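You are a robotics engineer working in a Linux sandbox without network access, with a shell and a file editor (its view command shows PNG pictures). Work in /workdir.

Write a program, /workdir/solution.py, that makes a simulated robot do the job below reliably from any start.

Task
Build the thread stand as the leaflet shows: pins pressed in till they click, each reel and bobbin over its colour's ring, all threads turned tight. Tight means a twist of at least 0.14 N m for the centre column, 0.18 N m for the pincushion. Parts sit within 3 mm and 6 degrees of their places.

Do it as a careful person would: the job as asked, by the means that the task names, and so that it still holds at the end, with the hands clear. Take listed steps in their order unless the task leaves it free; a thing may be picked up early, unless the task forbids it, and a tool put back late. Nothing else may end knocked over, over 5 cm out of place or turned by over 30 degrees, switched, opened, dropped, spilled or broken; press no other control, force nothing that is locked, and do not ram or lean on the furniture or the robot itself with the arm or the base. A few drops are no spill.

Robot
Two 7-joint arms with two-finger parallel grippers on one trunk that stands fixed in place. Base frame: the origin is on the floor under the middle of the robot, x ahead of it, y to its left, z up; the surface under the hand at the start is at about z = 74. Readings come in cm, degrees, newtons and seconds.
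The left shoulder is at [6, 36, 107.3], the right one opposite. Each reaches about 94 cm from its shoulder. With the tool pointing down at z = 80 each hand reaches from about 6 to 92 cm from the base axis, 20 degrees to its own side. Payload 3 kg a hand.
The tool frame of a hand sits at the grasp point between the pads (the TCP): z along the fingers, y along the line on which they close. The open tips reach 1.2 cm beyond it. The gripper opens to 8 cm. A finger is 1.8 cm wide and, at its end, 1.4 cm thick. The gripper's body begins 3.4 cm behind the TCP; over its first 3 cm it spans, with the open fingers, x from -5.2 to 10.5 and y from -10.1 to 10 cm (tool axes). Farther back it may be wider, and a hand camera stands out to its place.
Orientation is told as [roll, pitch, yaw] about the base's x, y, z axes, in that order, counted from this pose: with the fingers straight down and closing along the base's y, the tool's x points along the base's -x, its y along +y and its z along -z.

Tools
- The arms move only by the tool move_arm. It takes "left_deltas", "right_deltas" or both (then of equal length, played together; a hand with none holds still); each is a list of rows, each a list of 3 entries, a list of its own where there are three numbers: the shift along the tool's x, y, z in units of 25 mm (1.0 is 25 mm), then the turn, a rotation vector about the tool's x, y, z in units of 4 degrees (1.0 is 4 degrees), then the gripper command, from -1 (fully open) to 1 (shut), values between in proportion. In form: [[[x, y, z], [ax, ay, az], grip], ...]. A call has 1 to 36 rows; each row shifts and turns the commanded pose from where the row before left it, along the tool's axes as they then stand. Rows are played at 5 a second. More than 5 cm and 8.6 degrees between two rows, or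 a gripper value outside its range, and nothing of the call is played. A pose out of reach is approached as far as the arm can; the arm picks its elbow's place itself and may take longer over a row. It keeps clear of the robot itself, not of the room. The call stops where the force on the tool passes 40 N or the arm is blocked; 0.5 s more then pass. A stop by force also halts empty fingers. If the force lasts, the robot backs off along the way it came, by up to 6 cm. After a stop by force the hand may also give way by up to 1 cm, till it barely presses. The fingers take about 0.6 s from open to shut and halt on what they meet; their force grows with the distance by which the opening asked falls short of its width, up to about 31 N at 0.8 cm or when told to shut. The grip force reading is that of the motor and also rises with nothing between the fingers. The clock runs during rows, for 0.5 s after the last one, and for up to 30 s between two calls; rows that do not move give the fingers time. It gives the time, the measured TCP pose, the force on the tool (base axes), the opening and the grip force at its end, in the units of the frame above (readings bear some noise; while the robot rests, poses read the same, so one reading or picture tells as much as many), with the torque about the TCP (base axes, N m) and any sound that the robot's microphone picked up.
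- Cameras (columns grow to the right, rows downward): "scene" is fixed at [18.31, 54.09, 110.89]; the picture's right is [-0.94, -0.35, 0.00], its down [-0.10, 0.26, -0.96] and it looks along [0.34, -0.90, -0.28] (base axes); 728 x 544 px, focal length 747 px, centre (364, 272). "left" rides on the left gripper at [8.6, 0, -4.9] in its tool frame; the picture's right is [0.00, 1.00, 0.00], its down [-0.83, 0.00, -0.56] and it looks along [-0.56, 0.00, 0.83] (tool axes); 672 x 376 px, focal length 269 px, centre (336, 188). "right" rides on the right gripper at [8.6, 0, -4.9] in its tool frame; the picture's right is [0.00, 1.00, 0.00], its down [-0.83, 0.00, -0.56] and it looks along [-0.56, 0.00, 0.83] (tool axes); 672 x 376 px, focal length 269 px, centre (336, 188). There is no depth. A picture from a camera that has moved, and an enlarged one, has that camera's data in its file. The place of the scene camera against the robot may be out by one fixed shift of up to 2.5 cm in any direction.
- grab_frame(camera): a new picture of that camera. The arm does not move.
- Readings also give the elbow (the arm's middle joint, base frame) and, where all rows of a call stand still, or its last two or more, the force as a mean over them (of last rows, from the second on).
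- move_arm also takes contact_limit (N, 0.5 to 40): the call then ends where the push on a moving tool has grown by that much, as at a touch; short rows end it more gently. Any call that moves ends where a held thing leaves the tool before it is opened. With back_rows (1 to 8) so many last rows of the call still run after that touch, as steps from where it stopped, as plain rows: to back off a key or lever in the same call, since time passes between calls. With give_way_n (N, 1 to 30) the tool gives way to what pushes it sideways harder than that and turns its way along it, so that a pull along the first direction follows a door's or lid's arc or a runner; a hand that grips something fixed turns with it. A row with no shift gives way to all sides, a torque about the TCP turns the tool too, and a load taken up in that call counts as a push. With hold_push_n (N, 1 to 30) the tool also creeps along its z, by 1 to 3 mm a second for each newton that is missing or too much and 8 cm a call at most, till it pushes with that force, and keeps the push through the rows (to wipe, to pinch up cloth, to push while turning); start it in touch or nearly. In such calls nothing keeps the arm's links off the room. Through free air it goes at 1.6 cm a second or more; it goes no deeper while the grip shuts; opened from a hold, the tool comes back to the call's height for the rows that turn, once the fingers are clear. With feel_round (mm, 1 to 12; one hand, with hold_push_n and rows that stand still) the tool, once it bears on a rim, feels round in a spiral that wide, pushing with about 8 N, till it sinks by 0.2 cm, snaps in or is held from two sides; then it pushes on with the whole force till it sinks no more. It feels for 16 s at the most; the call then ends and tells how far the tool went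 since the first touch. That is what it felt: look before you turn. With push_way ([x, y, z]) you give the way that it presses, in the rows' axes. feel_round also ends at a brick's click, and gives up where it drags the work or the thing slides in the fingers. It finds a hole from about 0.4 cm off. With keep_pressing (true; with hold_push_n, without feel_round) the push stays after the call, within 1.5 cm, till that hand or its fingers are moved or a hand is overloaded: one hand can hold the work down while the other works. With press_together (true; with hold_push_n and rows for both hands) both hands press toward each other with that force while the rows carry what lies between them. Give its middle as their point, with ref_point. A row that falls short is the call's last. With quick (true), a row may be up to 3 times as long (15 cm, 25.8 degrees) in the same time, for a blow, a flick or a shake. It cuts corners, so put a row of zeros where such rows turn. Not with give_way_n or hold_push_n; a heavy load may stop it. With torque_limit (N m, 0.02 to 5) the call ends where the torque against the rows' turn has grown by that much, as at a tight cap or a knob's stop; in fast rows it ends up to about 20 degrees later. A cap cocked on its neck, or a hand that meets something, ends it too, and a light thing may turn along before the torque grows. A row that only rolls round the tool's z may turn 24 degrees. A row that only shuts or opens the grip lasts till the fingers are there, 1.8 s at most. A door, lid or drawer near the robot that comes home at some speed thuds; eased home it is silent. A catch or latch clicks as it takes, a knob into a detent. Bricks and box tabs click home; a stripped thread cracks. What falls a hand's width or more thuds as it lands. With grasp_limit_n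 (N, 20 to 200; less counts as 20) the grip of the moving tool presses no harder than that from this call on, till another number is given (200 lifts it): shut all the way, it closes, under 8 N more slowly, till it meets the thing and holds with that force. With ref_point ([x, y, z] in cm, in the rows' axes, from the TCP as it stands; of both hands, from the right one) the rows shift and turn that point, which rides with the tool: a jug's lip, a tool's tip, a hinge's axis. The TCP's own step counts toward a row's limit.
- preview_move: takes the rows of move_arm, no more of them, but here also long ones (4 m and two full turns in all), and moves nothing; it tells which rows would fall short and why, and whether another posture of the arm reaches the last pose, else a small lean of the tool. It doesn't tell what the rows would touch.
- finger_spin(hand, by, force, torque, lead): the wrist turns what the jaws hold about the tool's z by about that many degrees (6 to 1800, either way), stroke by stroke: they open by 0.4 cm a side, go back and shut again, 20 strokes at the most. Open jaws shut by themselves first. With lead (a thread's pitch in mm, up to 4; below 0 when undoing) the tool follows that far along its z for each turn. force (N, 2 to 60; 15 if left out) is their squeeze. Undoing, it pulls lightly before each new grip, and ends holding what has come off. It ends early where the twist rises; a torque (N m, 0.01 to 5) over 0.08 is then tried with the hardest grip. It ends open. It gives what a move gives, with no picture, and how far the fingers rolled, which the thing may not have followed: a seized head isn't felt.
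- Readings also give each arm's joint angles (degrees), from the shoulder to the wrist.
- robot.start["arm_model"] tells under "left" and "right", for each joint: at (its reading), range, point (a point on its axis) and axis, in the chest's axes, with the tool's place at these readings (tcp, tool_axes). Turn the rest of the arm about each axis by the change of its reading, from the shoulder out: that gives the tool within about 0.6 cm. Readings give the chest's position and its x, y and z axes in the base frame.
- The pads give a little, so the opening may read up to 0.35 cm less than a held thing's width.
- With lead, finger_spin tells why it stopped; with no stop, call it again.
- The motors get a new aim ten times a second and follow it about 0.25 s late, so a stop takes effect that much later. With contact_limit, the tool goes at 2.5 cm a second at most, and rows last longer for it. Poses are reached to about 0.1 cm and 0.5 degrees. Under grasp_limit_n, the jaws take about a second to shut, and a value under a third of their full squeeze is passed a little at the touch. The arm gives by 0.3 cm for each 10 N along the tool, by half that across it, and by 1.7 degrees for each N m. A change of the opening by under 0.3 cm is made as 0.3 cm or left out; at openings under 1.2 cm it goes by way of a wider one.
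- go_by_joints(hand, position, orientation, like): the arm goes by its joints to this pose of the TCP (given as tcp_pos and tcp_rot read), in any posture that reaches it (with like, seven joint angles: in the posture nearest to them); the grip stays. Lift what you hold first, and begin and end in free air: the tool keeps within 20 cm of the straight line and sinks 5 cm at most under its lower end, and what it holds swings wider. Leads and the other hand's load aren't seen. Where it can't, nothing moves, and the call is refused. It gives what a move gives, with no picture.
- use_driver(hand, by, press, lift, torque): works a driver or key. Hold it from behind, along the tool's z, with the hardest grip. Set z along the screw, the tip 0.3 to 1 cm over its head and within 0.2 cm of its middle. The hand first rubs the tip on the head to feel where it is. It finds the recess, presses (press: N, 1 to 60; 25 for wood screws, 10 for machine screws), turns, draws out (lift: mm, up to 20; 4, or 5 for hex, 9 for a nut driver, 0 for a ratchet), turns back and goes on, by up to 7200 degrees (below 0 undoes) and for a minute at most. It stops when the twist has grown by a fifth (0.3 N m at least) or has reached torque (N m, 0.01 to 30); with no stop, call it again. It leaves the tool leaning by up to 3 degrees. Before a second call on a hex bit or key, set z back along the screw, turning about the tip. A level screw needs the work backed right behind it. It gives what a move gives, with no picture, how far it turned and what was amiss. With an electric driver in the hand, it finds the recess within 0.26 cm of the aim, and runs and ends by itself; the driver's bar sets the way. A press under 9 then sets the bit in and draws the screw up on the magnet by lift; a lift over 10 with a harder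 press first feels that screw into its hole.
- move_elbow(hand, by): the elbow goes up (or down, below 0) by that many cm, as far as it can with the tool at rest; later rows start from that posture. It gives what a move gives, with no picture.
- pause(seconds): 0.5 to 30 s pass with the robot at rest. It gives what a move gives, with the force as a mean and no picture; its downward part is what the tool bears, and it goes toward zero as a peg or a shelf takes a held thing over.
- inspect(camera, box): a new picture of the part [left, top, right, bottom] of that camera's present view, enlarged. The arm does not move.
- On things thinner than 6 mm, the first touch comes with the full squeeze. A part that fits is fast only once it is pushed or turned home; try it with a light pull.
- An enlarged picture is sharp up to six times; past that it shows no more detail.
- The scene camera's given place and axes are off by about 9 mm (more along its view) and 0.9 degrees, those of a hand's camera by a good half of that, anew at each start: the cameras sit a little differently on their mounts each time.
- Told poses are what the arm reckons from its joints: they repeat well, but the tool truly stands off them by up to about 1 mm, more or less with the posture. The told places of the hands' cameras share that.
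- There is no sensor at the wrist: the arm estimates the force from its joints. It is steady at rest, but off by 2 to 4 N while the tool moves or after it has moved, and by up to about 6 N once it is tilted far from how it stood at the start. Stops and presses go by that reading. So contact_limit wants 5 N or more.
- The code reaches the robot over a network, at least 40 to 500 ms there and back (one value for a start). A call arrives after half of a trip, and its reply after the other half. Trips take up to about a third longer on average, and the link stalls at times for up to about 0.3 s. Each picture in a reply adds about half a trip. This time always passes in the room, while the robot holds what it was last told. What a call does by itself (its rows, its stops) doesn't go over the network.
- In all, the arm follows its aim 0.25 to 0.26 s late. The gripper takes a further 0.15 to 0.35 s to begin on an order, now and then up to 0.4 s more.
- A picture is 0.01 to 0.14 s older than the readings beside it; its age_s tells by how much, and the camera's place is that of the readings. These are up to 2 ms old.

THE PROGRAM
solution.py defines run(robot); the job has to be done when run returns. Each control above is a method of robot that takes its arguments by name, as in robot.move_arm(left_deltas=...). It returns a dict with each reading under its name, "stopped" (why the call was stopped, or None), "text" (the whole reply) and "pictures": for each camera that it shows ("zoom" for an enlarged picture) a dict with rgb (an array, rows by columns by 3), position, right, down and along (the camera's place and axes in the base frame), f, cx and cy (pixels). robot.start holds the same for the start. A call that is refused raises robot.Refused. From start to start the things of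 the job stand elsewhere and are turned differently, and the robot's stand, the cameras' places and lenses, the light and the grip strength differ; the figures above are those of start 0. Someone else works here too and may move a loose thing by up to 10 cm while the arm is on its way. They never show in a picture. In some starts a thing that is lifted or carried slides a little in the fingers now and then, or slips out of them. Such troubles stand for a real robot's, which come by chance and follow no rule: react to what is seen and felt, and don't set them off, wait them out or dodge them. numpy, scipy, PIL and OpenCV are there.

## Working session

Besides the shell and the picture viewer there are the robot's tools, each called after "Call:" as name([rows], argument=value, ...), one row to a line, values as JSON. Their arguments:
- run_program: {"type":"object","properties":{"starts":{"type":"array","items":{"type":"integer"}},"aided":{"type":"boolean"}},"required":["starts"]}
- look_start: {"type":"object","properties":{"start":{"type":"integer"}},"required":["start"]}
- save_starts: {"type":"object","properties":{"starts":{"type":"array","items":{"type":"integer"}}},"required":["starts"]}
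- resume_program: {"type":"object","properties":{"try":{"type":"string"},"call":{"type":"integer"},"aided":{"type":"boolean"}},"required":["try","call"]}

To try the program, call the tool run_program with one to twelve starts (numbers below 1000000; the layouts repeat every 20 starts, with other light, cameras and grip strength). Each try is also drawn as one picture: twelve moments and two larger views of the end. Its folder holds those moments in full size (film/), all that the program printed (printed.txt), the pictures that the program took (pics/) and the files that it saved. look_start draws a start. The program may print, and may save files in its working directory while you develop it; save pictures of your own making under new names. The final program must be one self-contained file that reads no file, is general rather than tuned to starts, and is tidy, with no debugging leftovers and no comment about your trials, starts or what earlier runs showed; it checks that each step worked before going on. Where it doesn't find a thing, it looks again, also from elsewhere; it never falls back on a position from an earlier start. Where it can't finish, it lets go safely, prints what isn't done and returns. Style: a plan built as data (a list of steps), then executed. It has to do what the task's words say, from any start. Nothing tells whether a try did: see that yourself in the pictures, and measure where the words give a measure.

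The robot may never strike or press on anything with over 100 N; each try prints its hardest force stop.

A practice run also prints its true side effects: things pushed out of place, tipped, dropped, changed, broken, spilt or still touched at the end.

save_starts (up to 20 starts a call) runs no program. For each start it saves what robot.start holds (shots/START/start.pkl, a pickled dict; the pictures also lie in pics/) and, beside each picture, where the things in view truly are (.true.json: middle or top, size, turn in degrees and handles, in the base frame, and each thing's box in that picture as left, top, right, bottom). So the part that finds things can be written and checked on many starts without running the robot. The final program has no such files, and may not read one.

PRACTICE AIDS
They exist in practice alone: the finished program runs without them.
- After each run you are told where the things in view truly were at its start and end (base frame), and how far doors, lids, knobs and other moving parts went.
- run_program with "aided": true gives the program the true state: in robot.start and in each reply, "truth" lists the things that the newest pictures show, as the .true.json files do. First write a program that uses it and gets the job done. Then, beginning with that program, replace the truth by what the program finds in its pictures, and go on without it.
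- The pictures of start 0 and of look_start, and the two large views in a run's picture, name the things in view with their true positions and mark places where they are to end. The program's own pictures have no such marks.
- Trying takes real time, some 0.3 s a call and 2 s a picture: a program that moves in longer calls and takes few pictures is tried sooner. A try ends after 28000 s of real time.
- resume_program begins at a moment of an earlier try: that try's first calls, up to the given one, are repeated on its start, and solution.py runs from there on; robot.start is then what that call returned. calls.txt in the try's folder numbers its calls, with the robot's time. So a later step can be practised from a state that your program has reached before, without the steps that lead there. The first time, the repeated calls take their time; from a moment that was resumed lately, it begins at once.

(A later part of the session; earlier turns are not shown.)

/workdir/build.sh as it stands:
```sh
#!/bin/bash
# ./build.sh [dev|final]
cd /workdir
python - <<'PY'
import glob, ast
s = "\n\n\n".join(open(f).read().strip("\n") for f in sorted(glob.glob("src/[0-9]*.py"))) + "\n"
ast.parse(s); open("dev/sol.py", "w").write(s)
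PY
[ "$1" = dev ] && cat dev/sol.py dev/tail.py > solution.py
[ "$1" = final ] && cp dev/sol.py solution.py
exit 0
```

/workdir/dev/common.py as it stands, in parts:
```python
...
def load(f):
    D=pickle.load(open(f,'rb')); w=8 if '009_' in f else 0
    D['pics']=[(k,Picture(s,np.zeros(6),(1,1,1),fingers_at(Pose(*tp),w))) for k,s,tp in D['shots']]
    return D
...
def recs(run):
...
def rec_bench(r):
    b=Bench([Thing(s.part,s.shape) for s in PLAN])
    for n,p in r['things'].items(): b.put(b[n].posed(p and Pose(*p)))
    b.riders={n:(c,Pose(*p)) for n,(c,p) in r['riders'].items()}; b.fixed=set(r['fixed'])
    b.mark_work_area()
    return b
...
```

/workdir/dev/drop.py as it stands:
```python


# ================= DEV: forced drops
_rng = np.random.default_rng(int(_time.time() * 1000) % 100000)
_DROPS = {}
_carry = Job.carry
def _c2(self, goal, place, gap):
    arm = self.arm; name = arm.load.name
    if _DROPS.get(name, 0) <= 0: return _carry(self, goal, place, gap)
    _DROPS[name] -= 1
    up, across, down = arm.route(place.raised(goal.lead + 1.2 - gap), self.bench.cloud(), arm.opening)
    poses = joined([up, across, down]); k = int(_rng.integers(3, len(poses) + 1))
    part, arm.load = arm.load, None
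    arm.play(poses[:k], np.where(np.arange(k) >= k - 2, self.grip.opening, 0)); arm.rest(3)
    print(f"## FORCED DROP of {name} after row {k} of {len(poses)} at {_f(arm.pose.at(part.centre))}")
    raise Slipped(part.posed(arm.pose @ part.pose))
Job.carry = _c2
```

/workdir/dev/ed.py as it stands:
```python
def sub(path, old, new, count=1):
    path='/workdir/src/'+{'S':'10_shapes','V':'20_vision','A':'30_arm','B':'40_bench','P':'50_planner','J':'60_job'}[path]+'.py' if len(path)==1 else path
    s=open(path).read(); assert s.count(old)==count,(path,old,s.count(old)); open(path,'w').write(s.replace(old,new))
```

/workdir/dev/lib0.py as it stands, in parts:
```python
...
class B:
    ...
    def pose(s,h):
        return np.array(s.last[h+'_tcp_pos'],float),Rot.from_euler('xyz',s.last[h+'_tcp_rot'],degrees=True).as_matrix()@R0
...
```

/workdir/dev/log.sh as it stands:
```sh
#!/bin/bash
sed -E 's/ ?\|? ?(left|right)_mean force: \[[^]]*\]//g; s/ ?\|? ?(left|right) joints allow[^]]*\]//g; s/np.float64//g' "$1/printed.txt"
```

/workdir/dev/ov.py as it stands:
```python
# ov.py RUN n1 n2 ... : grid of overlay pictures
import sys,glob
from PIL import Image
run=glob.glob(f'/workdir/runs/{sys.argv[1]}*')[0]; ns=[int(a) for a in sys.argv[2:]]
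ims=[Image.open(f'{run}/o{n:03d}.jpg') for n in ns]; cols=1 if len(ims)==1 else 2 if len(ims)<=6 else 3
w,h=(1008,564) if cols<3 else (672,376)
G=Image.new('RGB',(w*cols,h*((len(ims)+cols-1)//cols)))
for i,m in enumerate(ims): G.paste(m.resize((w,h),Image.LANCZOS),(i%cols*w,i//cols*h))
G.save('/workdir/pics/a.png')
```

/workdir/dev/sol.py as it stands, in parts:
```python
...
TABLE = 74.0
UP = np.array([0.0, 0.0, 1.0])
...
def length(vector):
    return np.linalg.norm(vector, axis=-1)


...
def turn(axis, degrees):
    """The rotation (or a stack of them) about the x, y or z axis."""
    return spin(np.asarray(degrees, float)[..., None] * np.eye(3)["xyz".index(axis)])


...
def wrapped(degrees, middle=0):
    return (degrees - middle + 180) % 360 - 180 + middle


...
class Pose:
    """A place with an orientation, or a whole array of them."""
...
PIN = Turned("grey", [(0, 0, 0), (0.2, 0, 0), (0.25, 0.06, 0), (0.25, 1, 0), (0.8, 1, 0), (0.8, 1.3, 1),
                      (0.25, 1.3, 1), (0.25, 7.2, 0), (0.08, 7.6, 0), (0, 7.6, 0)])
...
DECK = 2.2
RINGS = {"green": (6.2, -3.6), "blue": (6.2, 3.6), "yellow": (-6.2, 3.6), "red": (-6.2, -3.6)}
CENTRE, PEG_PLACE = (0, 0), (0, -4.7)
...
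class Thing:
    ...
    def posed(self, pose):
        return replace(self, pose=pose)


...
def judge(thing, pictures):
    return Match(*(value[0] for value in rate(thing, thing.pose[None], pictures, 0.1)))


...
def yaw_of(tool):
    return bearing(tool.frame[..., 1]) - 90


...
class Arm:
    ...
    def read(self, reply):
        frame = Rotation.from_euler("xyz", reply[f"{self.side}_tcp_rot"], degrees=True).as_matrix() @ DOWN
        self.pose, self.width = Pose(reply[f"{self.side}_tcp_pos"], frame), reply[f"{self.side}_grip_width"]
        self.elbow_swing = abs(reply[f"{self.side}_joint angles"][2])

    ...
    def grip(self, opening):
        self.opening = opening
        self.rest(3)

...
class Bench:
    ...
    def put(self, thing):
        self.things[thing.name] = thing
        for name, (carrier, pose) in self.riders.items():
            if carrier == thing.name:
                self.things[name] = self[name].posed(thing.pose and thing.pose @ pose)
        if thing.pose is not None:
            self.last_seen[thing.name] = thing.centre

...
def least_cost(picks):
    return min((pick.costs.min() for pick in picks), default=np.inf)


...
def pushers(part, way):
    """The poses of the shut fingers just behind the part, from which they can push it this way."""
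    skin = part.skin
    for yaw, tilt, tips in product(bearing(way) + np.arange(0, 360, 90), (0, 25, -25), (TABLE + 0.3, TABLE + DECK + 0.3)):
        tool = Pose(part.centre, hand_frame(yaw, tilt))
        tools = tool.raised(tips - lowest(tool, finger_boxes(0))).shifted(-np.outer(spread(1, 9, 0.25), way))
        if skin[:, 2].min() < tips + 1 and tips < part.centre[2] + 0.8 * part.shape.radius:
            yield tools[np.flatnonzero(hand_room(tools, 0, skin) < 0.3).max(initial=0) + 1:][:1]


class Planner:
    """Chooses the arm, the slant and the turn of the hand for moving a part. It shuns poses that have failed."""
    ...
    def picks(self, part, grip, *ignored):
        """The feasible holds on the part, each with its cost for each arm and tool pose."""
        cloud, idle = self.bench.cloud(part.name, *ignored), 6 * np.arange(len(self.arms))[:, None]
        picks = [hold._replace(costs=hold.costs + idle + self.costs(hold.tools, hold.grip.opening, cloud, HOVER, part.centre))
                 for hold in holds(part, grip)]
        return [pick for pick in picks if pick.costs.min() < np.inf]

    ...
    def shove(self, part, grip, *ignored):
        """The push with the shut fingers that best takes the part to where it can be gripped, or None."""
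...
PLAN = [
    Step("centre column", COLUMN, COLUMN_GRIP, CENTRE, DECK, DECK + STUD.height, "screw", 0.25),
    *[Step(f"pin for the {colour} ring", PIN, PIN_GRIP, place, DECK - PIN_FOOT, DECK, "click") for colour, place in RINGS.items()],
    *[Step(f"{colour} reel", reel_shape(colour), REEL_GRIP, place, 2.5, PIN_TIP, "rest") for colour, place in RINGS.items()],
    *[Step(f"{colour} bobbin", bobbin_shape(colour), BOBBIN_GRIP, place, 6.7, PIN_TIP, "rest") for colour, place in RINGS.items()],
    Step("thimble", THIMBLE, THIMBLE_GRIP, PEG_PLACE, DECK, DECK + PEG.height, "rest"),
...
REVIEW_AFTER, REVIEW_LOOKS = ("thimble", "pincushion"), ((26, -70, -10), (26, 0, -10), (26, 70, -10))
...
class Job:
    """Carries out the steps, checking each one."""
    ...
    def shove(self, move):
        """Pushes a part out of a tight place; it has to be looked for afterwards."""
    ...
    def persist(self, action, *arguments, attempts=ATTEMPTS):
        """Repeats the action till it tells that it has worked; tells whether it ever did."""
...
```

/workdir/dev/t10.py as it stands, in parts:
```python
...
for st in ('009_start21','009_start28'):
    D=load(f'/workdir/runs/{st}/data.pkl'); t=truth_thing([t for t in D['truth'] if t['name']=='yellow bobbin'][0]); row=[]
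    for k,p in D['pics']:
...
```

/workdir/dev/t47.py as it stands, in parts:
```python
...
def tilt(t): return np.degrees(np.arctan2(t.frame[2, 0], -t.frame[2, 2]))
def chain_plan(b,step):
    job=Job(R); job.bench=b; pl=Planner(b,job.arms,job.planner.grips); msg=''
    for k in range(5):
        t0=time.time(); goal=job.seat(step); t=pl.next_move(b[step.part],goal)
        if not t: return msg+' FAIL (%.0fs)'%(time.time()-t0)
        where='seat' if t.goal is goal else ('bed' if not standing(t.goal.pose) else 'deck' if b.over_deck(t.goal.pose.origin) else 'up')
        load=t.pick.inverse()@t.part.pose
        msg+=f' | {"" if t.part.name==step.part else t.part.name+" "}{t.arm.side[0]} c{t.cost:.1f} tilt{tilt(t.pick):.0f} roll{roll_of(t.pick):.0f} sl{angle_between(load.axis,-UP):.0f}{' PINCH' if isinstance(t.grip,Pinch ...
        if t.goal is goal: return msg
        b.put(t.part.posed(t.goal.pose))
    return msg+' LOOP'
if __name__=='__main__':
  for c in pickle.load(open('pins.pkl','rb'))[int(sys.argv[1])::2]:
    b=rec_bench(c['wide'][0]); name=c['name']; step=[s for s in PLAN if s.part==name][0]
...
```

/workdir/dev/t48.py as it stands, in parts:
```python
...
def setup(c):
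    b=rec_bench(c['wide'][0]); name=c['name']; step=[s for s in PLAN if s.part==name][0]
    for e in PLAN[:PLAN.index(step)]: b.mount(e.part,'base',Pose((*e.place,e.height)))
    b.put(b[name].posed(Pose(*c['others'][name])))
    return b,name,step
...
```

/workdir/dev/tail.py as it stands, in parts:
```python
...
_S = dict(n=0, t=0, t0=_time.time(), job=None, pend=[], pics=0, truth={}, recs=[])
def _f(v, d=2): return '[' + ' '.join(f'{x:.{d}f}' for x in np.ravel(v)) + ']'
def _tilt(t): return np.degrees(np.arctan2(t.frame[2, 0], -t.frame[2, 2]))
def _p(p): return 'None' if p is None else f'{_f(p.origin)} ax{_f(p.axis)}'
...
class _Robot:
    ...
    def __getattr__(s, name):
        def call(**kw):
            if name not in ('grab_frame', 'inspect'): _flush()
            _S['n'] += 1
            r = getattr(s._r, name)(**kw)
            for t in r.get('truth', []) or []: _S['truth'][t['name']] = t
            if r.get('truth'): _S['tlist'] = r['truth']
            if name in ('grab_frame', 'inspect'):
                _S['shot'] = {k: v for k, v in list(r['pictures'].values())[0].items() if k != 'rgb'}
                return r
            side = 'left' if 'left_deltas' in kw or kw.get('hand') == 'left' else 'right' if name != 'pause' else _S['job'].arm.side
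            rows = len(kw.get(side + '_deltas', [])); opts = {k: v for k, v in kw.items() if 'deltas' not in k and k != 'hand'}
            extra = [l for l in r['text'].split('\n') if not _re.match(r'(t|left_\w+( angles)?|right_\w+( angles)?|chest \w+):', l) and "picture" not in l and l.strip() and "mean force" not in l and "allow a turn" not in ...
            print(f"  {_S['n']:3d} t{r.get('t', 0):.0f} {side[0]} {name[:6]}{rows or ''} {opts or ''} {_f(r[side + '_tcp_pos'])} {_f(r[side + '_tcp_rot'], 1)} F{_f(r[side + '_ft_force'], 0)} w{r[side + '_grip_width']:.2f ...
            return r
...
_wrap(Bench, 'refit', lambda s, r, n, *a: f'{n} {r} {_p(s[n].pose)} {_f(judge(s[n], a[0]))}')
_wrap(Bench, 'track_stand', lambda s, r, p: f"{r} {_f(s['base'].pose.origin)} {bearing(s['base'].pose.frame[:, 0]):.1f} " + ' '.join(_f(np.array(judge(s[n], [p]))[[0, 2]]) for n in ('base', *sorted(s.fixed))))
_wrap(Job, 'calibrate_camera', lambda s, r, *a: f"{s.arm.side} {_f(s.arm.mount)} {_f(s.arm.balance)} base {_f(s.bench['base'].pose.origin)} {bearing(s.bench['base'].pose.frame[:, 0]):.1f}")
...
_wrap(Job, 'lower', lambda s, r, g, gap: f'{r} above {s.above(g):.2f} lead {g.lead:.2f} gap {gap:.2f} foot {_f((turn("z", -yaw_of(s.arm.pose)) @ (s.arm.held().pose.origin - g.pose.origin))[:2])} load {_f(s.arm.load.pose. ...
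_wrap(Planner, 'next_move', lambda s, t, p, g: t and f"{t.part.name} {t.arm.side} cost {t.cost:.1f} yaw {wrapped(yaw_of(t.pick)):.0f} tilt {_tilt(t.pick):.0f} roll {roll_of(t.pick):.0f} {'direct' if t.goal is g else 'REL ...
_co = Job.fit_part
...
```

```bash
cd /workdir/dev && python - <<'E'
s=open('t47.py').read()
s=s.replace("        where='seat'","        if isinstance(t,Shove): msg+=f' | SHOVE {t.arm.side[0]} c{t.cost:.1f} {t.end.origin-t.start.origin} z{t.start.height:.1f} tilt{tilt(t.start):.0f} ({time.time()-t0:.0f}s)'; b.put(t.part); continue\n        where='seat'").replace("isinstance(t.grip,Pinch)","t.grip.top is None").replace('range(5)','range(7)')
open('t47.py','w').write(s)
E
cat > t53.py <<'E'
from t48 import *
from t47 import chain_plan
R9=recs('023_start49'); r=R9[max(R9)]; b=rec_bench(r); b.put(b['centre column'].posed(Pose((58.46,-22.36,75.6),turn('z',-89)@turn('y',90)))); print(chain_plan(b,PLAN[0]),flush=True)
c=pickle.load(open('pins.pkl','rb'))[0]; b,name,step=setup(c); print(chain_plan(b,step),flush=True)
R8=recs('023_start48'); b=rec_bench(R8[254]); b.put(b['yellow bobbin'].posed(Pose((65,-19.5,76.2)))); print(chain_plan(b,PLAN[11]),flush=True)
E
cat > t54.py <<'E'
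from t48 import *
R8=recs('023_start48'); b=rec_bench(R8[213]); job=Job(R); pl=Planner(b,job.arms,job.planner.grips); step=PLAN[11]
for y in np.arange(-6,6.1,1.5):
    row=''
    for x in np.arange(-9,9.1,1.5):
        if min(length(np.subtract((x,y),p)) for p in [*RINGS.values(),CENTRE])<2.6 or length(np.subtract((x,y),PEG_PLACE))<1.7: row+='  .  '; continue
        part=b[step.part].posed(b['base'].pose@Pose((x,y,DECK))); b.put(part); c=least_cost(pl.picks(part,step.grip))
        if c<99: row+='%4.1f '%c
        else: row+='  S  ' if pl.shove(part,step.grip) else '  X  '
    print('%5.1f'%y,row,flush=True)
E
python t53.py > a.txt 2>&1 & timeout 560 python t54.py; wait; cat a.txt
```

```text
 -6.0  1.7  4.2   .    X    X    X    .    X    X    X    .    X   1.9 
 -4.5  3.5   .    .    .    X    .    .    .    X    .    .    .   2.9 
 -3.0  3.6   .    .    .    X    X    X    X    X    .    .    .   3.2 
 -1.5  2.9   .    .    X    X    .    .    .    X    X    .    .   3.0 
  0.0  9.9   X    X    X    X    .    .    .    X    X    X    X   4.0 
  1.5  3.0   .    .    X    X    .    .    .    X    X    .    .   2.9 
  3.0  3.6   .    .    .    X    X    X    X    X    .    .    .   3.1 
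  4.5  3.6   .    .    .    X    X    X    X    X    .    .    .   2.5 
  6.0  2.4  3.2   .    X    X   3.5  2.5  2.9   X    X    .   2.7  1.6 
 | SHOVE r c5.0 [ 0.1 -3.   0. ] z78.0 tilt25 (3s) | r c6.0 tilt-0 roll0 sl90 ->bed (3s) | r c5.6 tilt-25 roll10 sl65 ->up (2s) | r c1.6 tilt0 roll0 sl0 ->seat (0s)
 FAIL (2s)
 FAIL (1s)
```

```bash
cd /workdir/dev && python - <<'E'
from ed import sub
sub('P','(0, 25, -25), (TABLE + 0.3','(0, 25, -25, 45), (TABLE + 0.3')
s=open('tail.py').read()
s=s.replace("def _f(v, d=2)","""import builtins as _bi
def print(*a):
    t = ' '.join(map(str, a))
    with open('log.txt', 'a') as f: f.write(t + '\\n')
    if t.startswith(('!!', '##', 'Not done', 'The thread', 'Traceback', '=== END')): _bi.print(t[:600] if t[0] == 'T' else f"{_S['n']} {t[:90]}")
def _f(v, d=2)""",1)
s=s.replace("lambda s, t, p, g: t and f\"","lambda s, t, p, g: t and (f'SHOVE {t.arm.side} {_f(t.start.origin)} to {_f(t.end.origin)} yaw {wrapped(yaw_of(t.start)):.0f} tilt {_tilt(t.start):.0f}' if isinstance(t, Shove) else f\"{'PINCH ' if t.grip.top is None else ''}").replace("'RELAY ' + _p(t.goal.pose)}\")","'RELAY ' + _p(t.goal.pose)}\"))")
s=s.replace("for n in ('base', *sorted(s.fixed))))","for n in ('base', *s.riders) if judge(s[n], [p]).shown > 0.2))")
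s=s.replace('''and "allow a turn" not in l]''','''and "allow a turn" not in l and "stops so far" not in l]''').replace("{' | '.join(extra)[:400]}\")","{' | '.join(extra)[:400].replace('the force on the tool changed by as much as was asked', 'touch').split('; the commanded')[0]}\")")
open('tail.py','w').write(s)
s=open('drop.py').read()
s+='''def _wo(self, to_do):
    reviews = set(REVIEW_AFTER)
    while to_do:
        if not self.persist(self.fit_part, to_do[0], attempts=9):
            print('## GAVE UP', to_do[0].part)
            if to_do[0].finish != 'rest' or self.arm.load: return
            for s in list(to_do[1:]):
                if s.place == to_do[0].place: to_do.remove(s)
        to_do.pop(0)
Job.work_off = _wo
def _some(*chances):
    for key, p in chances:
        names = [s.part for s in PLAN if key in s.part and (key != 'pin' or s.shape is PIN)]
        if _rng.random() < p: _DROPS[names[_rng.integers(len(names))]] = 1
'''
open('drop.py','w').write(s)
E
sed -i 's#"$1/printed.txt"#$(ls $1/log.txt $1/files/log.txt $1/printed.txt 2>/dev/null | head -1)#' log.sh; ls ../runs/023_start48 | grep -v '^o[0-9]'; cd .. && ./build.sh && (cat dev/sol.py dev/tail.py dev/drop.py; echo "_some(('column',.5),('pin',1),('reel',1),('bobbin',1),('thimble',.6),('dish',.5),('cushion',.6))") > solution.py && python -c "import ast;ast.parse(open('solution.py').read())"
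```

```text
calls.txt
film
film.png
pics
printed.txt
recs.pkl
solution.py
```

Call:
run_program(starts=[52,53,54,55], aided=true)

```text
start 52: the program ran to its end; ended at 1367 s after 434 calls; force stops 1, the hardest at 40 N; side effects: none; picture: runs/024_start52/film.png
truly, at the start (base frame, cm): stand base middle [67.0, -35.6, 75.8], turned -179.0 degrees; red reel middle [49.1, -11.7, 76.1], turned -117.0 degrees; red bobbin middle [58.4, -58.9, 74.6], turned 87.0 degrees; yellow reel middle [57.8, 0.1, 76.1], turned -77.0 degrees; yellow bobbin middle [74.5, -7.1, 74.6], turned -131.0 degrees; blue reel middle [69.4, -20.9, 76.1], turned 82.0 degrees; blue bobbin middle [52.3, -28.0, 74.6], turned 69.0 degrees; green reel middle [72.3, 5.2, 76.1], turned 66.0 degrees; green bobbin middle [53.4, -19.7, 74.6], turned 166.0 degrees; thimble middle [57.1, -51.7, 75.1], turned 167.0 degrees; button dish middle [71.9, -57.2, 74.9], turned -177.0 degrees; reel pin middle [64.5, -1.5, 78.4], turned 90.0 degrees; reel pin middle [64.5, -6.5, 78.4], turned 90.0 degrees; reel pin middle [64.5, -11.5, 78.4], turned 90.0 degrees; reel pin middle [64.5, -16.5, 78.4], turned 90.0 degrees; centre column middle [47.7, -56.7, 75.6], turned 55.0 degrees
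truly, at the end (base frame, cm): stand base middle [67.1, -35.6, 75.8], turned -179.0 degrees; red reel middle [73.2, -31.8, 78.6], turned 118.0 degrees; red bobbin middle [73.2, -31.8, 81.3], turned 85.0 degrees; yellow reel middle [73.4, -39.1, 78.6], turned -77.0 degrees; yellow bobbin middle [73.5, -39.1, 81.3], turned -131.0 degrees; blue reel middle [61.0, -39.2, 78.6], turned 82.0 degrees; blue bobbin middle [61.0, -39.3, 81.3], turned 119.0 degrees; green reel middle [60.9, -32.1, 78.6], turned 67.0 degrees; green bobbin middle [60.9, -32.1, 81.3], turned 176.0 degrees; thimble middle [67.1, -30.8, 77.3], turned -61.0 degrees; button dish middle [67.1, -35.5, 85.6], turned -170.0 degrees; reel pin middle [73.2, -31.8, 79.0], turned -25.0 degrees; reel pin middle [73.4, -39.1, 79.0], turned 28.0 degrees; reel pin middle [60.9, -39.3, 79.0], turned 88.0 degrees; reel pin middle [60.8, -32.1, 79.0], turned 92.0 degrees; centre column middle [67.1, -35.6, 81.3], turned -72.0 degrees
43 ## FORCED DROP of centre column after row 14 of 20 at [50.98 -57.24 81.27]
43 !! the centre column slipped out of the fingers
137 ## FORCED DROP of pin for the red ring after row 10 of 17 at [71.09 -17.69 83.18]
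137 !! the pin for the red ring slipped out of the fingers
235 ## FORCED DROP of red reel after row 4 of 15 at [51.88 -12.83 80.42]
235 !! the red reel slipped out of the fingers
271 !! the red reel is not seen on its seat
332 ## FORCED DROP of red bobbin after row 10 of 20 at [61.45 -55.47 83.23]
332 !! the red bobbin slipped out of the fingers
380 ## FORCED DROP of button dish after row 5 of 21 at [71.91 -57.17 80.37]
380 !! the button dish slipped out of the fingers
The thread stand is built.
434 === END calls 434 wall 1028

start 53: the program ran to its end; ended at 830 s after 199 calls; force stops 0; side effects: none; picture: runs/024_start53/film.png
truly, at the start (base frame, cm): stand base middle [61.0, -26.5, 75.8], turned -90.0 degrees; red reel middle [48.5, -17.6, 76.1], turned 157.0 degrees; red bobbin middle [74.4, -12.6, 74.6], turned 106.0 degrees; yellow reel middle [47.2, -1.4, 76.1], turned -69.0 degrees; yellow bobbin middle [58.1, -11.5, 74.6], turned 153.0 degrees; blue reel middle [51.0, 6.9, 76.1], turned -131.0 degrees; blue bobbin middle [48.1, -32.0, 74.6], turned -84.0 degrees; green reel middle [74.9, -6.8, 76.1], turned -65.0 degrees; green bobbin middle [69.8, -13.3, 74.6], turned 43.0 degrees; thimble middle [58.3, -53.3, 75.1], turned 92.0 degrees; button dish middle [64.6, -44.4, 74.9], turned 69.0 degrees; reel pin middle [64.5, 3.5, 78.4], turned 90.0 degrees; reel pin middle [64.5, -1.5, 78.4], turned 90.0 degrees; reel pin middle [64.5, -6.5, 78.4], turned 90.0 degrees; reel pin middle [64.5, -11.5, 78.4], turned 90.0 degrees; centre column middle [51.1, -44.3, 75.6], turned -90.0 degrees
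truly, at the end (base frame, cm): stand base middle [61.0, -26.5, 75.8], turned -90.0 degrees; red reel middle [48.5, -17.6, 76.1], turned 157.0 degrees; red bobbin middle [74.4, -12.6, 74.6], turned 106.0 degrees; yellow reel middle [47.2, -1.4, 76.1], turned -69.0 degrees; yellow bobbin middle [58.1, -11.5, 74.6], turned 153.0 degrees; blue reel middle [51.0, 6.9, 76.1], turned -131.0 degrees; blue bobbin middle [48.1, -32.0, 74.6], turned -84.0 degrees; green reel middle [74.9, -6.8, 76.1], turned -65.0 degrees; green bobbin middle [69.8, -13.3, 74.6], turned 43.0 degrees; thimble middle [58.3, -53.3, 75.1], turned 92.0 degrees; button dish middle [64.6, -44.4, 74.9], turned 69.0 degrees; reel pin middle [64.5, 3.5, 78.4], turned 90.0 degrees; reel pin middle [64.5, -1.5, 78.4], turned 90.0 degrees; reel pin middle [72.8, -29.9, 74.6], turned -179.0 degrees; reel pin middle [57.4, -32.7, 79.0], turned 88.0 degrees; centre column middle [61.0, -26.5, 81.3], turned 71.0 degrees
42 ## FORCED DROP of centre column after row 4 of 19 at [50.89 -44.22 79.54]
42 !! the centre column slipped out of the fingers
102 ## FORCED DROP of pin for the blue ring after row 12 of 15 at [65.11 -29.83 83.27]
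102 !! the pin for the blue ring slipped out of the fingers
137 !! the fingers don't get down to the pin for the blue ring
142 !! the fingers don't get down to the pin for the blue ring
142 !! no grip on the pin for the blue ring leads to its place
169 !! the fingers missed the pin for the blue ring
197 !! the fingers missed the pin for the blue ring
197 ## GAVE UP pin for the blue ring
199 Not done: pin for the blue ring, pin for the yellow ring, pin for the red ring, green reel
199 === END calls 199 wall 622

start 54: the program ran to its end; ended at 2272 s after 737 calls; force stops 0; side effects: none; picture: runs/024_start54/film.png
truly, at the start (base frame, cm): stand base middle [68.3, -27.1, 75.8], turned -104.0 degrees; red reel middle [84.4, -27.8, 76.1], turned 159.0 degrees; red bobbin middle [86.7, -14.0, 74.6], turned 121.0 degrees; yellow reel middle [69.4, -0.1, 76.1], turned -161.0 degrees; yellow bobbin middle [71.2, -41.9, 74.6], turned -1.0 degrees; blue reel middle [80.6, -20.9, 76.1], turned 177.0 degrees; blue bobbin middle [61.0, 2.5, 74.6], turned 45.0 degrees; green reel middle [79.1, 5.9, 76.1], turned -106.0 degrees; green bobbin middle [55.7, -11.1, 74.6], turned 127.0 degrees; thimble middle [54.0, -19.0, 75.1], turned 138.0 degrees; button dish middle [71.2, -50.9, 74.9], turned -94.0 degrees; reel pin middle [74.5, 3.5, 78.4], turned 90.0 degrees; reel pin middle [74.5, -1.5, 78.4], turned 90.0 degrees; reel pin middle [74.5, -6.5, 78.4], turned 90.0 degrees; reel pin middle [74.5, -11.5, 78.4], turned 90.0 degrees; centre column middle [84.0, -36.7, 75.6], turned 51.0 degrees
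truly, at the end (base frame, cm): stand base middle [68.3, -27.1, 75.8], turned -104.0 degrees; red reel middle [68.2, -23.6, 77.8], turned 79.0 degrees; red bobbin middle [83.9, -10.5, 74.6], turned 122.0 degrees; yellow reel middle [73.4, -21.9, 78.6], turned -168.0 degrees; blue reel middle [70.2, -33.8, 78.6], turned 179.0 degrees; blue bobbin middle [70.2, -33.7, 81.3], turned 43.0 degrees; green reel middle [63.2, -32.1, 78.6], turned -61.0 degrees; green bobbin middle [63.3, -32.0, 81.3], turned 122.0 degrees; thimble middle [63.7, -25.8, 77.3], turned 131.0 degrees; button dish middle [68.3, -27.0, 85.6], turned -100.0 degrees; reel pin middle [66.3, -20.1, 79.0], turned 83.0 degrees; reel pin middle [63.2, -32.1, 79.0], turned 91.0 degrees; centre column middle [68.3, -27.1, 81.3], turned -25.0 degrees; pincushion middle [57.4, -42.6, 76.1], turned 116.0 degrees; handle nut middle [70.0, 44.9, 86.7], turned -90.0 degrees; iron handle middle [70.0, 39.2, 83.1], turned -90.0 degrees
42 ## FORCED DROP of centre column after row 10 of 10 at [82.07 -37.25 76.65]
42 !! the centre column slipped out of the fingers
66 !! the centre column lies otherwise than the grip was planned for
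76 !! the centre column lies otherwise than the grip was planned for
175 !! the pin for the green ring doesn't go in
194 ## FORCED DROP of pin for the blue ring after row 10 of 19 at [74.24 -16.68 84.44]
194 !! the pin for the blue ring slipped out of the fingers
231 !! the pin for the blue ring lies otherwise than the grip was planned for
279 !! not in the expected place: yellow reel
352 ## FORCED DROP of red reel after row 14 of 16 at [68.90 -20.77 86.13]
352 !! the red reel slipped out of the fingers
365 !! no grip on the red reel leads to its place
377 !! no grip on the red reel leads to its place
389 !! no grip on the red reel leads to its place
401 !! no grip on the red reel leads to its place
413 !! no grip on the red reel leads to its place
425 !! no grip on the red reel leads to its place
437 !! no grip on the red reel leads to its place
449 !! no grip on the red reel leads to its place
449 ## GAVE UP red reel
512 ## FORCED DROP of thimble after row 6 of 9 at [59.71 -22.89 79.03]
512 !! the thimble slipped out of the fingers
548 ## FORCED DROP of button dish after row 16 of 21 at [70.80 -38.67 88.29]
548 !! the button dish slipped out of the fingers
563 !! not in the expected place: button dish
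577 !! not in the expected place: button dish
617 ## FORCED DROP of pincushion after row 14 of 20 at [61.79 -39.76 89.81]
617 !! the pincushion slipped out of the fingers
640 ## FORCED DROP of red bobbin after row 5 of 5 at [83.83 -8.93 76.03]
640 !! the red bobbin slipped out of the fingers
735 ## GAVE UP pincushion
737 Not done: pincushion
737 === END calls 737 wall 1607

start 55: the program ran to its end; ended at 1239 s after 563 calls; force stops 0; side effects: none; picture: runs/024_start55/film.png
truly, at the start (base frame, cm): stand base middle [58.7, -29.3, 75.8], turned 174.0 degrees; red reel middle [48.4, -12.1, 76.1], turned -85.0 degrees; red bobbin middle [44.2, -25.0, 74.6], turned 48.0 degrees; yellow reel middle [47.9, -3.1, 76.1], turned 114.0 degrees; yellow bobbin middle [42.1, -6.7, 74.6], turned -173.0 degrees; blue reel middle [68.6, -16.7, 76.1], turned 123.0 degrees; blue bobbin middle [42.8, -12.8, 74.6], turned -99.0 degrees; green reel middle [65.9, -3.2, 76.1], turned 27.0 degrees; green bobbin middle [56.2, -51.9, 74.6], turned -108.0 degrees; thimble middle [62.9, -40.6, 75.1], turned 22.0 degrees; button dish middle [69.7, -53.0, 74.9], turned 81.0 degrees; reel pin middle [59.5, -1.5, 78.4], turned 90.0 degrees; reel pin middle [59.5, -6.5, 78.4], turned 90.0 degrees; reel pin middle [59.5, -11.5, 78.4], turned 90.0 degrees; reel pin middle [59.5, -16.5, 78.4], turned 90.0 degrees; centre column middle [43.6, -39.7, 75.6], turned 102.0 degrees
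truly, at the end (base frame, cm): stand base middle [58.7, -29.2, 75.8], turned 174.0 degrees; red reel middle [48.4, -12.1, 76.1], turned -85.0 degrees; red bobbin middle [44.2, -25.0, 74.6], turned 48.0 degrees; yellow reel middle [47.9, -3.1, 76.1], turned 114.0 degrees; yellow bobbin middle [42.1, -6.7, 74.6], turned -173.0 degrees; blue reel middle [68.7, -16.7, 76.1], turned 122.0 degrees; blue bobbin middle [42.8, -12.8, 74.6], turned -99.0 degrees; green reel middle [65.9, -3.2, 76.1], turned 27.0 degrees; green bobbin middle [56.2, -51.9, 74.6], turned -108.0 degrees; thimble middle [62.9, -40.6, 75.1], turned 22.0 degrees; button dish middle [69.7, -53.0, 74.9], turned 81.0 degrees; reel pin middle [59.5, -1.5, 78.4], turned 90.0 degrees; reel pin middle [64.6, -33.0, 76.8], turned 170.0 degrees; reel pin middle [52.2, -32.2, 79.0], turned 145.0 degrees; reel pin middle [52.9, -25.0, 79.0], turned 84.0 degrees; centre column middle [58.7, -29.2, 81.3], turned -66.0 degrees
42 ## FORCED DROP of centre column after row 19 of 20 at [44.87 -41.19 80.90]
42 !! the centre column slipped out of the fingers
111 ## FORCED DROP of pin for the yellow ring after row 7 of 14 at [62.88 -16.22 81.97]
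111 !! the pin for the yellow ring slipped out of the fingers
186 !! the pin for the yellow ring doesn't go in
256 !! the pin for the yellow ring doesn't go in
329 !! the pin for the yellow ring doesn't go in
386 !! the pin for the yellow ring doesn't go in
436 !! the pin for the yellow ring doesn't go in
494 !! the pin for the yellow ring doesn't go in
548 !! the pin for the yellow ring doesn't go in
548 ## GAVE UP pin for the yellow ring
563 Not done: pin for the yellow ring, pin for the red ring, green reel, blue reel, yellow ree
563 === END calls 563 wall 880
```

```bash
cd /workdir && dev/log.sh runs/024_start53 | sed -n '/FORCED DROP of pin/,$p' | grep -v "look_at/looks_round\|track_stand" | sed -E 's/ J\[[^]]*\]//; s/ t[0-9]+ / /' | awk '!/move_a/ || /contact|stopped/ || /w0\.[0-9][0-9]/ && /move_a3 /' | cut -c1-200 | head -70
```

```text
## FORCED DROP of pin for the blue ring after row 12 of 15 at [65.11 -29.83 83.27]
!! the pin for the blue ring slipped out of the fingers
=== pin for the blue ring call 103 wall 320
  105 r move_a3  [65.14 -29.81 95.84] [0.0 0.6 80.2] F[-2 0 -0] w0.00 
   seek pin for the blue ring True [68.47 -41.89 73.78] ax[-0.17 0.19 0.97] [0.49 1.00 2.27] (14s)
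   refit pin for the blue ring False [68.47 -41.89 73.78] ax[-0.17 0.19 0.97] [-0.09 1.00 1.57] 
   seek pin for the blue ring True [66.85 -27.44 77.41] ax[0.48 -0.76 -0.44] [0.55 0.56 4.00] (20s)
   refit pin for the blue ring True [66.87 -27.42 77.37] ax[0.48 -0.77 -0.43] [0.65 0.61 2.00] 
   next_move pincushion right cost 1.6 yaw 0 tilt 0 roll 0 RELAY [51.42 -42.95 74.00] ax[0.00 0.00 1.00] 
  123 picture pick/new
   refit pincushion True [75.89 -34.35 74.00] ax[0.00 0.00 1.00] [0.88 0.96 1.00] 
  125 r move_a9 {'contact_limit': 10} [75.80 -34.39 76.91] [0.3 0.1 -0.1] F[0 0 0] w5.38 
   pick pincushion held [-0.00 0.00 2.88] ax[0.00 0.01 -1.00] (7s)
  129 picture line_up/engage
   measure_load [-0.00 0.01 2.88] ax[0.00 0.01 -1.00] [0.77 0.99 0.94] 
  132 r move_a5 {'contact_limit': 7} [51.42 -42.96 76.91] [0.3 0.1 -0.1] F[-1 0 6] w4.10 
   lower True above 0.03 lead 0.00 gap -0.10 foot [-0.00 0.02] load [-0.00 0.01 2.88] 
=== pin for the blue ring call 133 wall 402
   next_move pin for the blue ring right cost 6.0 yaw -58 tilt 25 roll 0 RELAY [75.15 -26.17 74.77] ax[-0.17 0.98 0.00] (16s)
  135 picture pick/new
   refit pin for the blue ring True [66.84 -27.42 77.37] ax[0.48 -0.77 -0.43] [0.64 0.85 1.00] 
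  137 r move_a9 {'contact_limit': 10} [70.17 -32.70 76.79] [-0.1 25.4 -58.1] F[3 -2 -1] w1.76 stopped in row 7 (right hand): touch
!! the fingers don't get down to the pin for the blue ring
=== pin for the blue ring call 137 wall 427
   next_move pin for the blue ring right cost 6.2 yaw 122 tilt -25 roll 0 RELAY [75.15 -26.17 74.77] ax[-0.17 0.98 0.00] (16s)
  140 picture pick/new
   refit pin for the blue ring True [66.77 -27.40 77.37] ax[0.49 -0.76 -0.43] [0.70 0.70 0.89] 
  142 r move_a9 {'contact_limit': 10} [70.18 -32.70 76.52] [0.1 -25.1 122.9] F[1 0 -3] w1.79 stopped in row 8 (right hand): touch
!! the fingers don't get down to the pin for the blue ring
=== pin for the blue ring call 142 wall 460
   next_move None 
!! no grip on the pin for the blue ring leads to its place
=== pin for the blue ring call 142 wall 463
  144 r move_a3  [70.25 -32.67 95.86] [0.1 -25.2 122.9] F[2 -1 1] w0.00 
   seek pin for the blue ring True [66.83 -27.45 77.55] ax[0.48 -0.75 -0.45] [0.55 0.80 3.00] (13s)
   refit pin for the blue ring True [66.86 -27.40 77.27] ax[0.48 -0.77 -0.42] [0.63 0.73 2.00] 
   next_move pin for the blue ring right cost 7.8 yaw -58 tilt 25 roll 0 RELAY [75.15 -26.17 74.77] ax[-0.17 0.98 0.00] (14s)
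  156 picture pick/new
   refit pin for the blue ring True [66.81 -27.43 77.27] ax[0.49 -0.76 -0.42] [0.61 0.80 1.00] 
  158 r move_a9 {'contact_limit': 10} [70.26 -32.71 75.67] [0.1 25.1 -57.7] F[0 -2 2] w1.79 
  159 r move_a3  [70.26 -32.71 75.68] [0.1 25.2 -57.2] F[1 -2 2] w0.42 
   pick pin for the blue ring held [6.39 0.00 1.25] ax[-1.00 -0.00 -0.00] (9s)
  161 r move_a8 {'contact_limit': 7} [74.10 -19.95 76.14] [-0.2 0.2 100.0] F[1 -0 0] w0.42 
=== pin for the blue ring call 162 wall 526
   next_move pin for the blue ring right cost 4.8 yaw 100 tilt 35 roll 0 RELAY [64.48 -32.62 75.15] ax[0.00 0.00 1.00] (9s)
  164 picture pick/new
   refit pin for the blue ring True [75.22 -26.12 74.92] ax[-0.19 0.98 -0.00] [0.66 0.86 1.00] 
  166 r move_a9 {'contact_limit': 10} [74.01 -19.37 75.87] [-0.2 35.0 100.9] F[0 -1 1] w1.82 
  168 r move_a3  [73.91 -19.27 75.98] [-0.2 34.9 100.8] F[1 0 5] w0.00 
!! the fingers missed the pin for the blue ring
=== pin for the blue ring call 169 wall 543
  171 r move_a3  [73.92 -19.43 95.89] [-0.2 34.9 100.8] F[2 -1 1] w0.00 
   seek pin for the blue ring True [77.97 -25.30 75.17] ax[-0.43 0.89 -0.17] [0.47 1.00 3.00] (16s)
   refit pin for the blue ring True [78.10 -25.21 74.84] ax[-0.45 0.89 -0.07] [0.56 0.91 2.00] 
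   next_move pin for the blue ring right cost 3.6 yaw 117 tilt 4 roll 0 RELAY [75.15 -33.50 74.77] ax[-0.17 0.98 0.00] (19s)
  183 picture pick/new
   refit pin for the blue ring True [78.05 -25.27 74.84] ax[-0.45 0.89 -0.07] [0.69 0.95 1.00] 
  185 r move_a9 {'contact_limit': 10} [76.18 -21.24 75.52] [0.1 4.2 116.8] F[2 1 1] w1.79 
  188 r move_a3  [76.08 -21.20 75.50] [0.1 4.2 116.3] F[1 1 1] w0.42 
   pick pin for the blue ring held [4.46 -0.00 0.99] ax[-1.00 0.00 -0.00] (10s)
  190 r move_a8 {'contact_limit': 7} [74.49 -29.13 75.96] [0.2 0.1 100.2] F[2 0 1] w0.42 
=== pin for the blue ring call 191 wall 607
   next_move pin for the blue ring right cost 4.4 yaw 100 tilt 35 roll 0 RELAY [64.48 -32.62 75.15] ax[0.00 0.00 1.00] (5s)
  193 picture pick/new
   refit pin for the blue ring True [75.22 -33.39 74.98] ax[-0.17 0.98 -0.00] [0.61 0.88 1.00] 
  195 r move_a9 {'contact_limit': 10} [74.10 -26.58 75.97] [0.1 35.1 100.1] F[1 1 1] w1.82 
  196 r move_a3  [74.11 -26.57 75.99] [0.1 35.1 100.1] F[0 1 2] w0.00 
!! the fingers missed the pin for the blue ring
## GAVE UP pin for the blue ring
Not done: pin for the blue ring, pin for the yellow ring, pin for the red ring, green reel, blue reel, yellow reel, red reel, green bobbin, blue bobbin, yellow bobbin, red bobbin, thimble, button dish
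```

```bash
cd /workdir && cat > dev/brief.sh <<'E'
#!/bin/bash
# brief.sh RUN FROM_REGEX [lines]
dev/log.sh runs/$1 | sed -n "/$2/,\$p" | grep -v "look_at/looks_round\|track_stand\| picture " | sed -E 's/ J\[[^]]*\]//; s/ t[0-9]+ / /' | awk '!/move_a/ || /stopped/ || /hold_push/' | cut -c1-190 | head -${3:-60}
E
chmod +x dev/brief.sh; dev/brief.sh 024_start55 'FORCED DROP of pin' 75; python - <<'E'
import json,glob
d=json.load(open(glob.glob('/workdir/shots/0/pics/*scene.true.json')[0]))
for t in (d if isinstance(d,list) else d.get('things',d)):
    if 'base' in str(t.get('name')) or 'rack' in str(t.get('name')): print(t)
E
```

```text
## FORCED DROP of pin for the yellow ring after row 7 of 14 at [62.88 -16.22 81.97]
!! the pin for the yellow ring slipped out of the fingers
=== pin for the yellow ring call 112 wall 293
   seek pin for the yellow ring True [65.84 -10.15 74.89] ax[0.96 -0.27 -0.11] [0.47 0.97 3.00] (14s)
   refit pin for the yellow ring True [65.86 -10.13 74.85] ax[0.95 -0.29 -0.12] [0.56 0.95 2.00] 
   next_move pin for the yellow ring right cost 4.2 yaw -17 tilt 7 roll 0 RELAY [51.32 -42.57 74.77] ax[1.00 0.00 0.00] (13s)
   refit pin for the yellow ring True [65.89 -10.12 74.85] ax[0.95 -0.30 -0.12] [0.60 1.00 1.00] 
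   pick pin for the yellow ring held [6.72 -0.00 1.40] ax[-1.00 -0.01 -0.00] (9s)
=== pin for the yellow ring call 134 wall 353
   next_move pin for the yellow ring right cost 4.0 yaw -180 tilt -25 roll 0 RELAY [64.50 -33.42 75.22] ax[0.00 0.00 1.00] 
   refit pin for the yellow ring True [51.89 -42.98 74.82] ax[1.00 0.04 -0.00] [0.61 0.62 1.00] 
   pick pin for the yellow ring held [-3.73 0.00 2.75] ax[0.91 0.01 -0.42] (9s)
   measure_load [-3.64 -0.09 2.94] ax[0.91 0.01 -0.42] [0.23 1.00 0.37] 
  148 r move_a10 {'contact_limit': 7} [64.44 -34.63 81.17] [1.4 65.5 -93.4] F[3 -5 -2] w0.41 stopped in row 3 (right hand): touch
   lower False above 1.41 lead 1.00 gap 0.00 foot [0.03 0.01] load [-3.64 -0.09 2.94] 
   measure_load [-4.02 -0.07 3.23] ax[0.91 0.01 -0.42] [0.25 1.00 0.33] 
  152 r move_a9 {'contact_limit': 7} [64.44 -34.73 81.21] [1.2 64.5 -93.5] F[5 -4 -2] w0.41 stopped in row 5 (right hand): touch
   lower False above 0.97 lead 1.00 gap 0.00 foot [0.12 0.03] load [-4.02 -0.07 3.23] 
  154 r move_a9 {'contact_limit': 7} [64.31 -34.75 81.18] [1.0 65.2 -93.7] F[5 -2 -2] w0.41 stopped in row 5 (right hand): touch
   lower False above 0.95 lead 1.00 gap 0.00 foot [0.09 -0.11] load [-4.02 -0.07 3.23] 
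  156 r move_a10 {'contact_limit': 7} [64.39 -34.44 81.15] [0.9 65.2 -93.8] F[4 -1 -3] w0.41 stopped in row 6 (right hand): touch
   lower False above 0.92 lead 1.00 gap 0.00 foot [-0.22 -0.06] load [-4.02 -0.07 3.23] 
  159 r move_a10 {'contact_limit': 7} [64.60 -34.67 81.16] [0.8 65.2 -93.8] F[5 -3 -2] w0.41 stopped in row 5 (right hand): touch
   lower False above 0.93 lead 1.00 gap 0.00 foot [-0.01 0.16] load [-4.02 -0.07 3.23] 
  161 r move_a9 {'contact_limit': 7} [64.32 -34.57 81.17] [0.8 64.7 -93.9] F[2 -1 -2] w0.41 stopped in row 5 (right hand): touch
   lower False above 0.93 lead 1.00 gap 0.00 foot [-0.05 -0.12] load [-4.02 -0.07 3.23] 
  163 r move_a9 {'contact_limit': 7} [64.53 -34.44 81.14] [2.0 65.2 -92.9] F[5 -2 -3] w0.41 stopped in row 5 (right hand): touch
   lower False above 0.91 lead 1.00 gap 0.00 foot [-0.24 0.12] load [-4.02 -0.07 3.23] 
   measure_load [-3.98 -0.08 3.30] ax[0.91 0.01 -0.42] [0.28 1.00 0.34] 
  168 r move_a10 {'contact_limit': 7} [64.43 -34.89 81.18] [0.8 65.2 -93.9] F[5 -3 -2] w0.41 stopped in row 6 (right hand): touch
   lower False above 0.95 lead 1.00 gap 0.00 foot [0.16 -0.00] load [-3.98 -0.08 3.30] 
  171 r move_a10 {'contact_limit': 7} [64.57 -34.81 81.15] [0.7 64.7 -94.0] F[2 -2 -2] w0.41 stopped in row 5 (right hand): touch
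   lower False above 0.91 lead 1.00 gap 0.00 foot [0.11 0.13] load [-3.98 -0.08 3.30] 
  175 r move_a9 {'contact_limit': 7} [64.44 -35.01 81.17] [0.7 65.2 -94.0] F[2 -4 -2] w0.41 stopped in row 5 (right hand): touch
   lower False above 0.94 lead 1.00 gap 0.00 foot [0.28 0.01] load [-3.98 -0.08 3.30] 
  177 r move_a10 {'contact_limit': 7} [64.30 -34.96 81.16] [1.7 65.2 -93.1] F[4 -1 -2] w0.41 stopped in row 6 (right hand): touch
   lower False above 0.93 lead 1.00 gap 0.00 foot [0.24 -0.09] load [-3.98 -0.08 3.30] 
  179 r move_a10 {'contact_limit': 7} [64.54 -34.99 81.14] [0.6 65.2 -94.1] F[5 -3 -1] w0.41 stopped in row 6 (right hand): touch
   lower False above 0.91 lead 1.00 gap 0.00 foot [0.25 0.11] load [-3.98 -0.08 3.30] 
  181 r move_a9 {'contact_limit': 7} [64.22 -34.78 81.15] [1.7 64.7 -93.2] F[4 -3 -2] w0.41 stopped in row 5 (right hand): touch
   lower False above 0.91 lead 1.00 gap 0.00 foot [0.11 -0.19] load [-3.98 -0.08 3.30] 
  183 r move_a9 {'contact_limit': 7} [64.28 -35.13 81.16] [0.5 65.2 -94.2] F[3 -3 -2] w0.41 stopped in row 5 (right hand): touch
   lower False above 0.93 lead 1.00 gap 0.00 foot [0.41 -0.14] load [-3.98 -0.08 3.30] 
  185 r move_a9 {'contact_limit': 7} [64.46 -35.12 81.16] [1.7 65.2 -93.2] F[5 -2 -1] w0.41 stopped in row 5 (right hand): touch
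   lower False above 0.93 lead 1.00 gap 0.00 foot [0.38 0.08] load [-3.98 -0.08 3.30] 
!! the pin for the yellow ring doesn't go in
=== pin for the yellow ring call 186 wall 429
   measure_load [-3.97 -0.08 3.33] ax[0.91 0.01 -0.42] [0.28 1.00 0.34] 
  191 r move_a9 {'contact_limit': 7} [64.42 -34.80 81.13] [0.7 64.9 -94.0] F[3 -3 -3] w0.41 stopped in row 5 (right hand): touch
   lower False above 0.90 lead 1.00 gap 0.00 foot [0.05 0.00] load [-3.97 -0.08 3.33] 
   measure_load [-3.95 -0.08 3.36] ax[0.91 0.01 -0.42] [0.29 1.00 0.35] 
  196 r move_a9 {'contact_limit': 7} [64.47 -34.66 81.14] [0.7 64.9 -93.9] F[5 -4 -2] w0.41 stopped in row 5 (right hand): touch
   lower False above 0.91 lead 1.00 gap 0.00 foot [-0.14 0.03] load [-3.95 -0.08 3.36] 
  199 r move_a10 {'contact_limit': 7} [64.37 -34.96 81.14] [1.6 65.1 -93.2] F[4 -2 -2] w0.41 stopped in row 6 (right hand): touch
   lower False above 0.91 lead 1.00 gap 0.00 foot [0.15 -0.01] load [-3.95 -0.08 3.36] 
  201 r move_a9 {'contact_limit': 7} [64.30 -34.82 81.15] [1.6 65.1 -93.2] F[2 -2 -2] w0.41 stopped in row 5 (right hand): touch
   lower False above 0.92 lead 1.00 gap 0.00 foot [0.01 -0.09] load [-3.95 -0.08 3.36] 
  203 r move_a9 {'contact_limit': 7} [64.54 -34.81 81.12] [0.4 65.2 -94.3] F[4 -3 -2] w0.41 stopped in row 5 (right hand): touch
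   lower False above 0.89 lead 1.00 gap 0.00 foot [-0.02 0.10] load [-3.95 -0.08 3.36] 
  206 r move_a9 {'contact_limit': 7} [64.36 -34.59 81.14] [1.6 65.1 -93.3] F[3 -3 -2] w0.41 stopped in row 5 (right hand): touch
   lower False above 0.91 lead 1.00 gap 0.00 foot [-0.22 -0.05] load [-3.95 -0.08 3.36] 
  211 r move_a9 {'contact_limit': 7} [64.57 -34.98 81.12] [0.3 65.1 -94.4] F[4 -2 -2] w0.41 stopped in row 5 (right hand): touch
   lower False above 0.89 lead 1.00 gap 0.00 foot [0.15 0.14] load [-3.95 -0.08 3.36] 
   measure_load SLID [-3.14 -0.08 2.98] ax[0.91 0.01 -0.42] [0.40 1.00 0.43] 
  215 r move_a20 {'contact_limit': 7} [65.24 -34.82 81.12] [1.5 65.1 -93.3] F[4 -0 -2] w0.41 stopped in row 10 (right hand): touch
   measure_load SLID [-3.09 -0.07 2.95] ax[0.91 0.01 -0.42] [0.40 1.00 0.43] 
  220 r move_a20 {'contact_limit': 7} [65.09 -34.88 81.11] [1.4 65.1 -93.4] F[5 -2 -2] w0.41 stopped in row 10 (right hand): touch
   measure_load SLID [-3.09 -0.08 2.94] ax[0.91 0.01 -0.42] [0.40 1.00 0.43] 
  225 r move_a20 {'contact_limit': 7} [65.17 -34.86 81.11] [0.4 64.6 -94.4] F[5 -3 0] w0.41 stopped in row 10 (right hand): touch
   measure_load SLID [-3.07 -0.08 2.94] ax[0.91 0.01 -0.42] [0.41 1.00 0.43] 
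  230 r move_a20 {'contact_limit': 7} [65.15 -34.88 81.13] [1.5 65.1 -93.3] F[4 -3 -2] w0.41 stopped in row 10 (right hand): touch
  235 r move_a10 {'contact_limit': 7} [64.48 -35.14 81.11] [1.5 65.1 -93.3] F[3 -4 -2] w0.41 stopped in row 6 (right hand): touch
   lower False above 0.93 lead 1.00 gap 0.00 foot [0.14 0.10] load [-3.83 -0.08 3.52] 
  239 r move_a9 {'contact_limit': 7} [64.39 -35.15 81.10] [0.3 65.1 -94.4] F[5 -2 -2] w0.41 stopped in row 6 (right hand): touch
   lower False above 0.92 lead 1.00 gap 0.00 foot [0.15 -0.04] load [-3.83 -0.08 3.52] 
{'name': 'stand base', 'centre': [46.0, -26.5, 75.8], 'size': [19.0, 13.2, 3.7], 'yaw': -90.0, 'tilt': 0, 'foot_top_z': [74.0, 77.7], 'box': [322, 319, 462, 402]}
```

```bash
cd /workdir && dev/log.sh runs/024_start55 | grep -n "picture" | sed -n '/ 13[0-9] \| 14[0-9] \| 21[0-9] /p' | cut -c1-60;  python dev/ov.py 024_start55 136 143 149 212
```

```text
199:  137 picture pick/new
208:  144 picture line_up/engage
311:  213 picture line_up/engage
318:  218 picture line_up/engageTraceback (most recent call last):
  File "/workdir/dev/ov.py", line 5, in <module>
    ims=[Image.open(f'{run}/o{n:03d}.jpg') for n in ns]; cols=1 if len(ims)==1 else 2 if len(ims)<=6 else 3
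         ~~~~~~~~~~^^^^^^^^^^^^^^^^^^^^^^^
    fp = builtins.open(filename, "rb")
FileNotFoundError: [Errno 2] No such file or directory: '/workdir/runs/024_start55/o136.jpg'
```

```bash
cd /workdir && python dev/ov.py 024_start55 137 144 213 218
```

```text
(no output)
```

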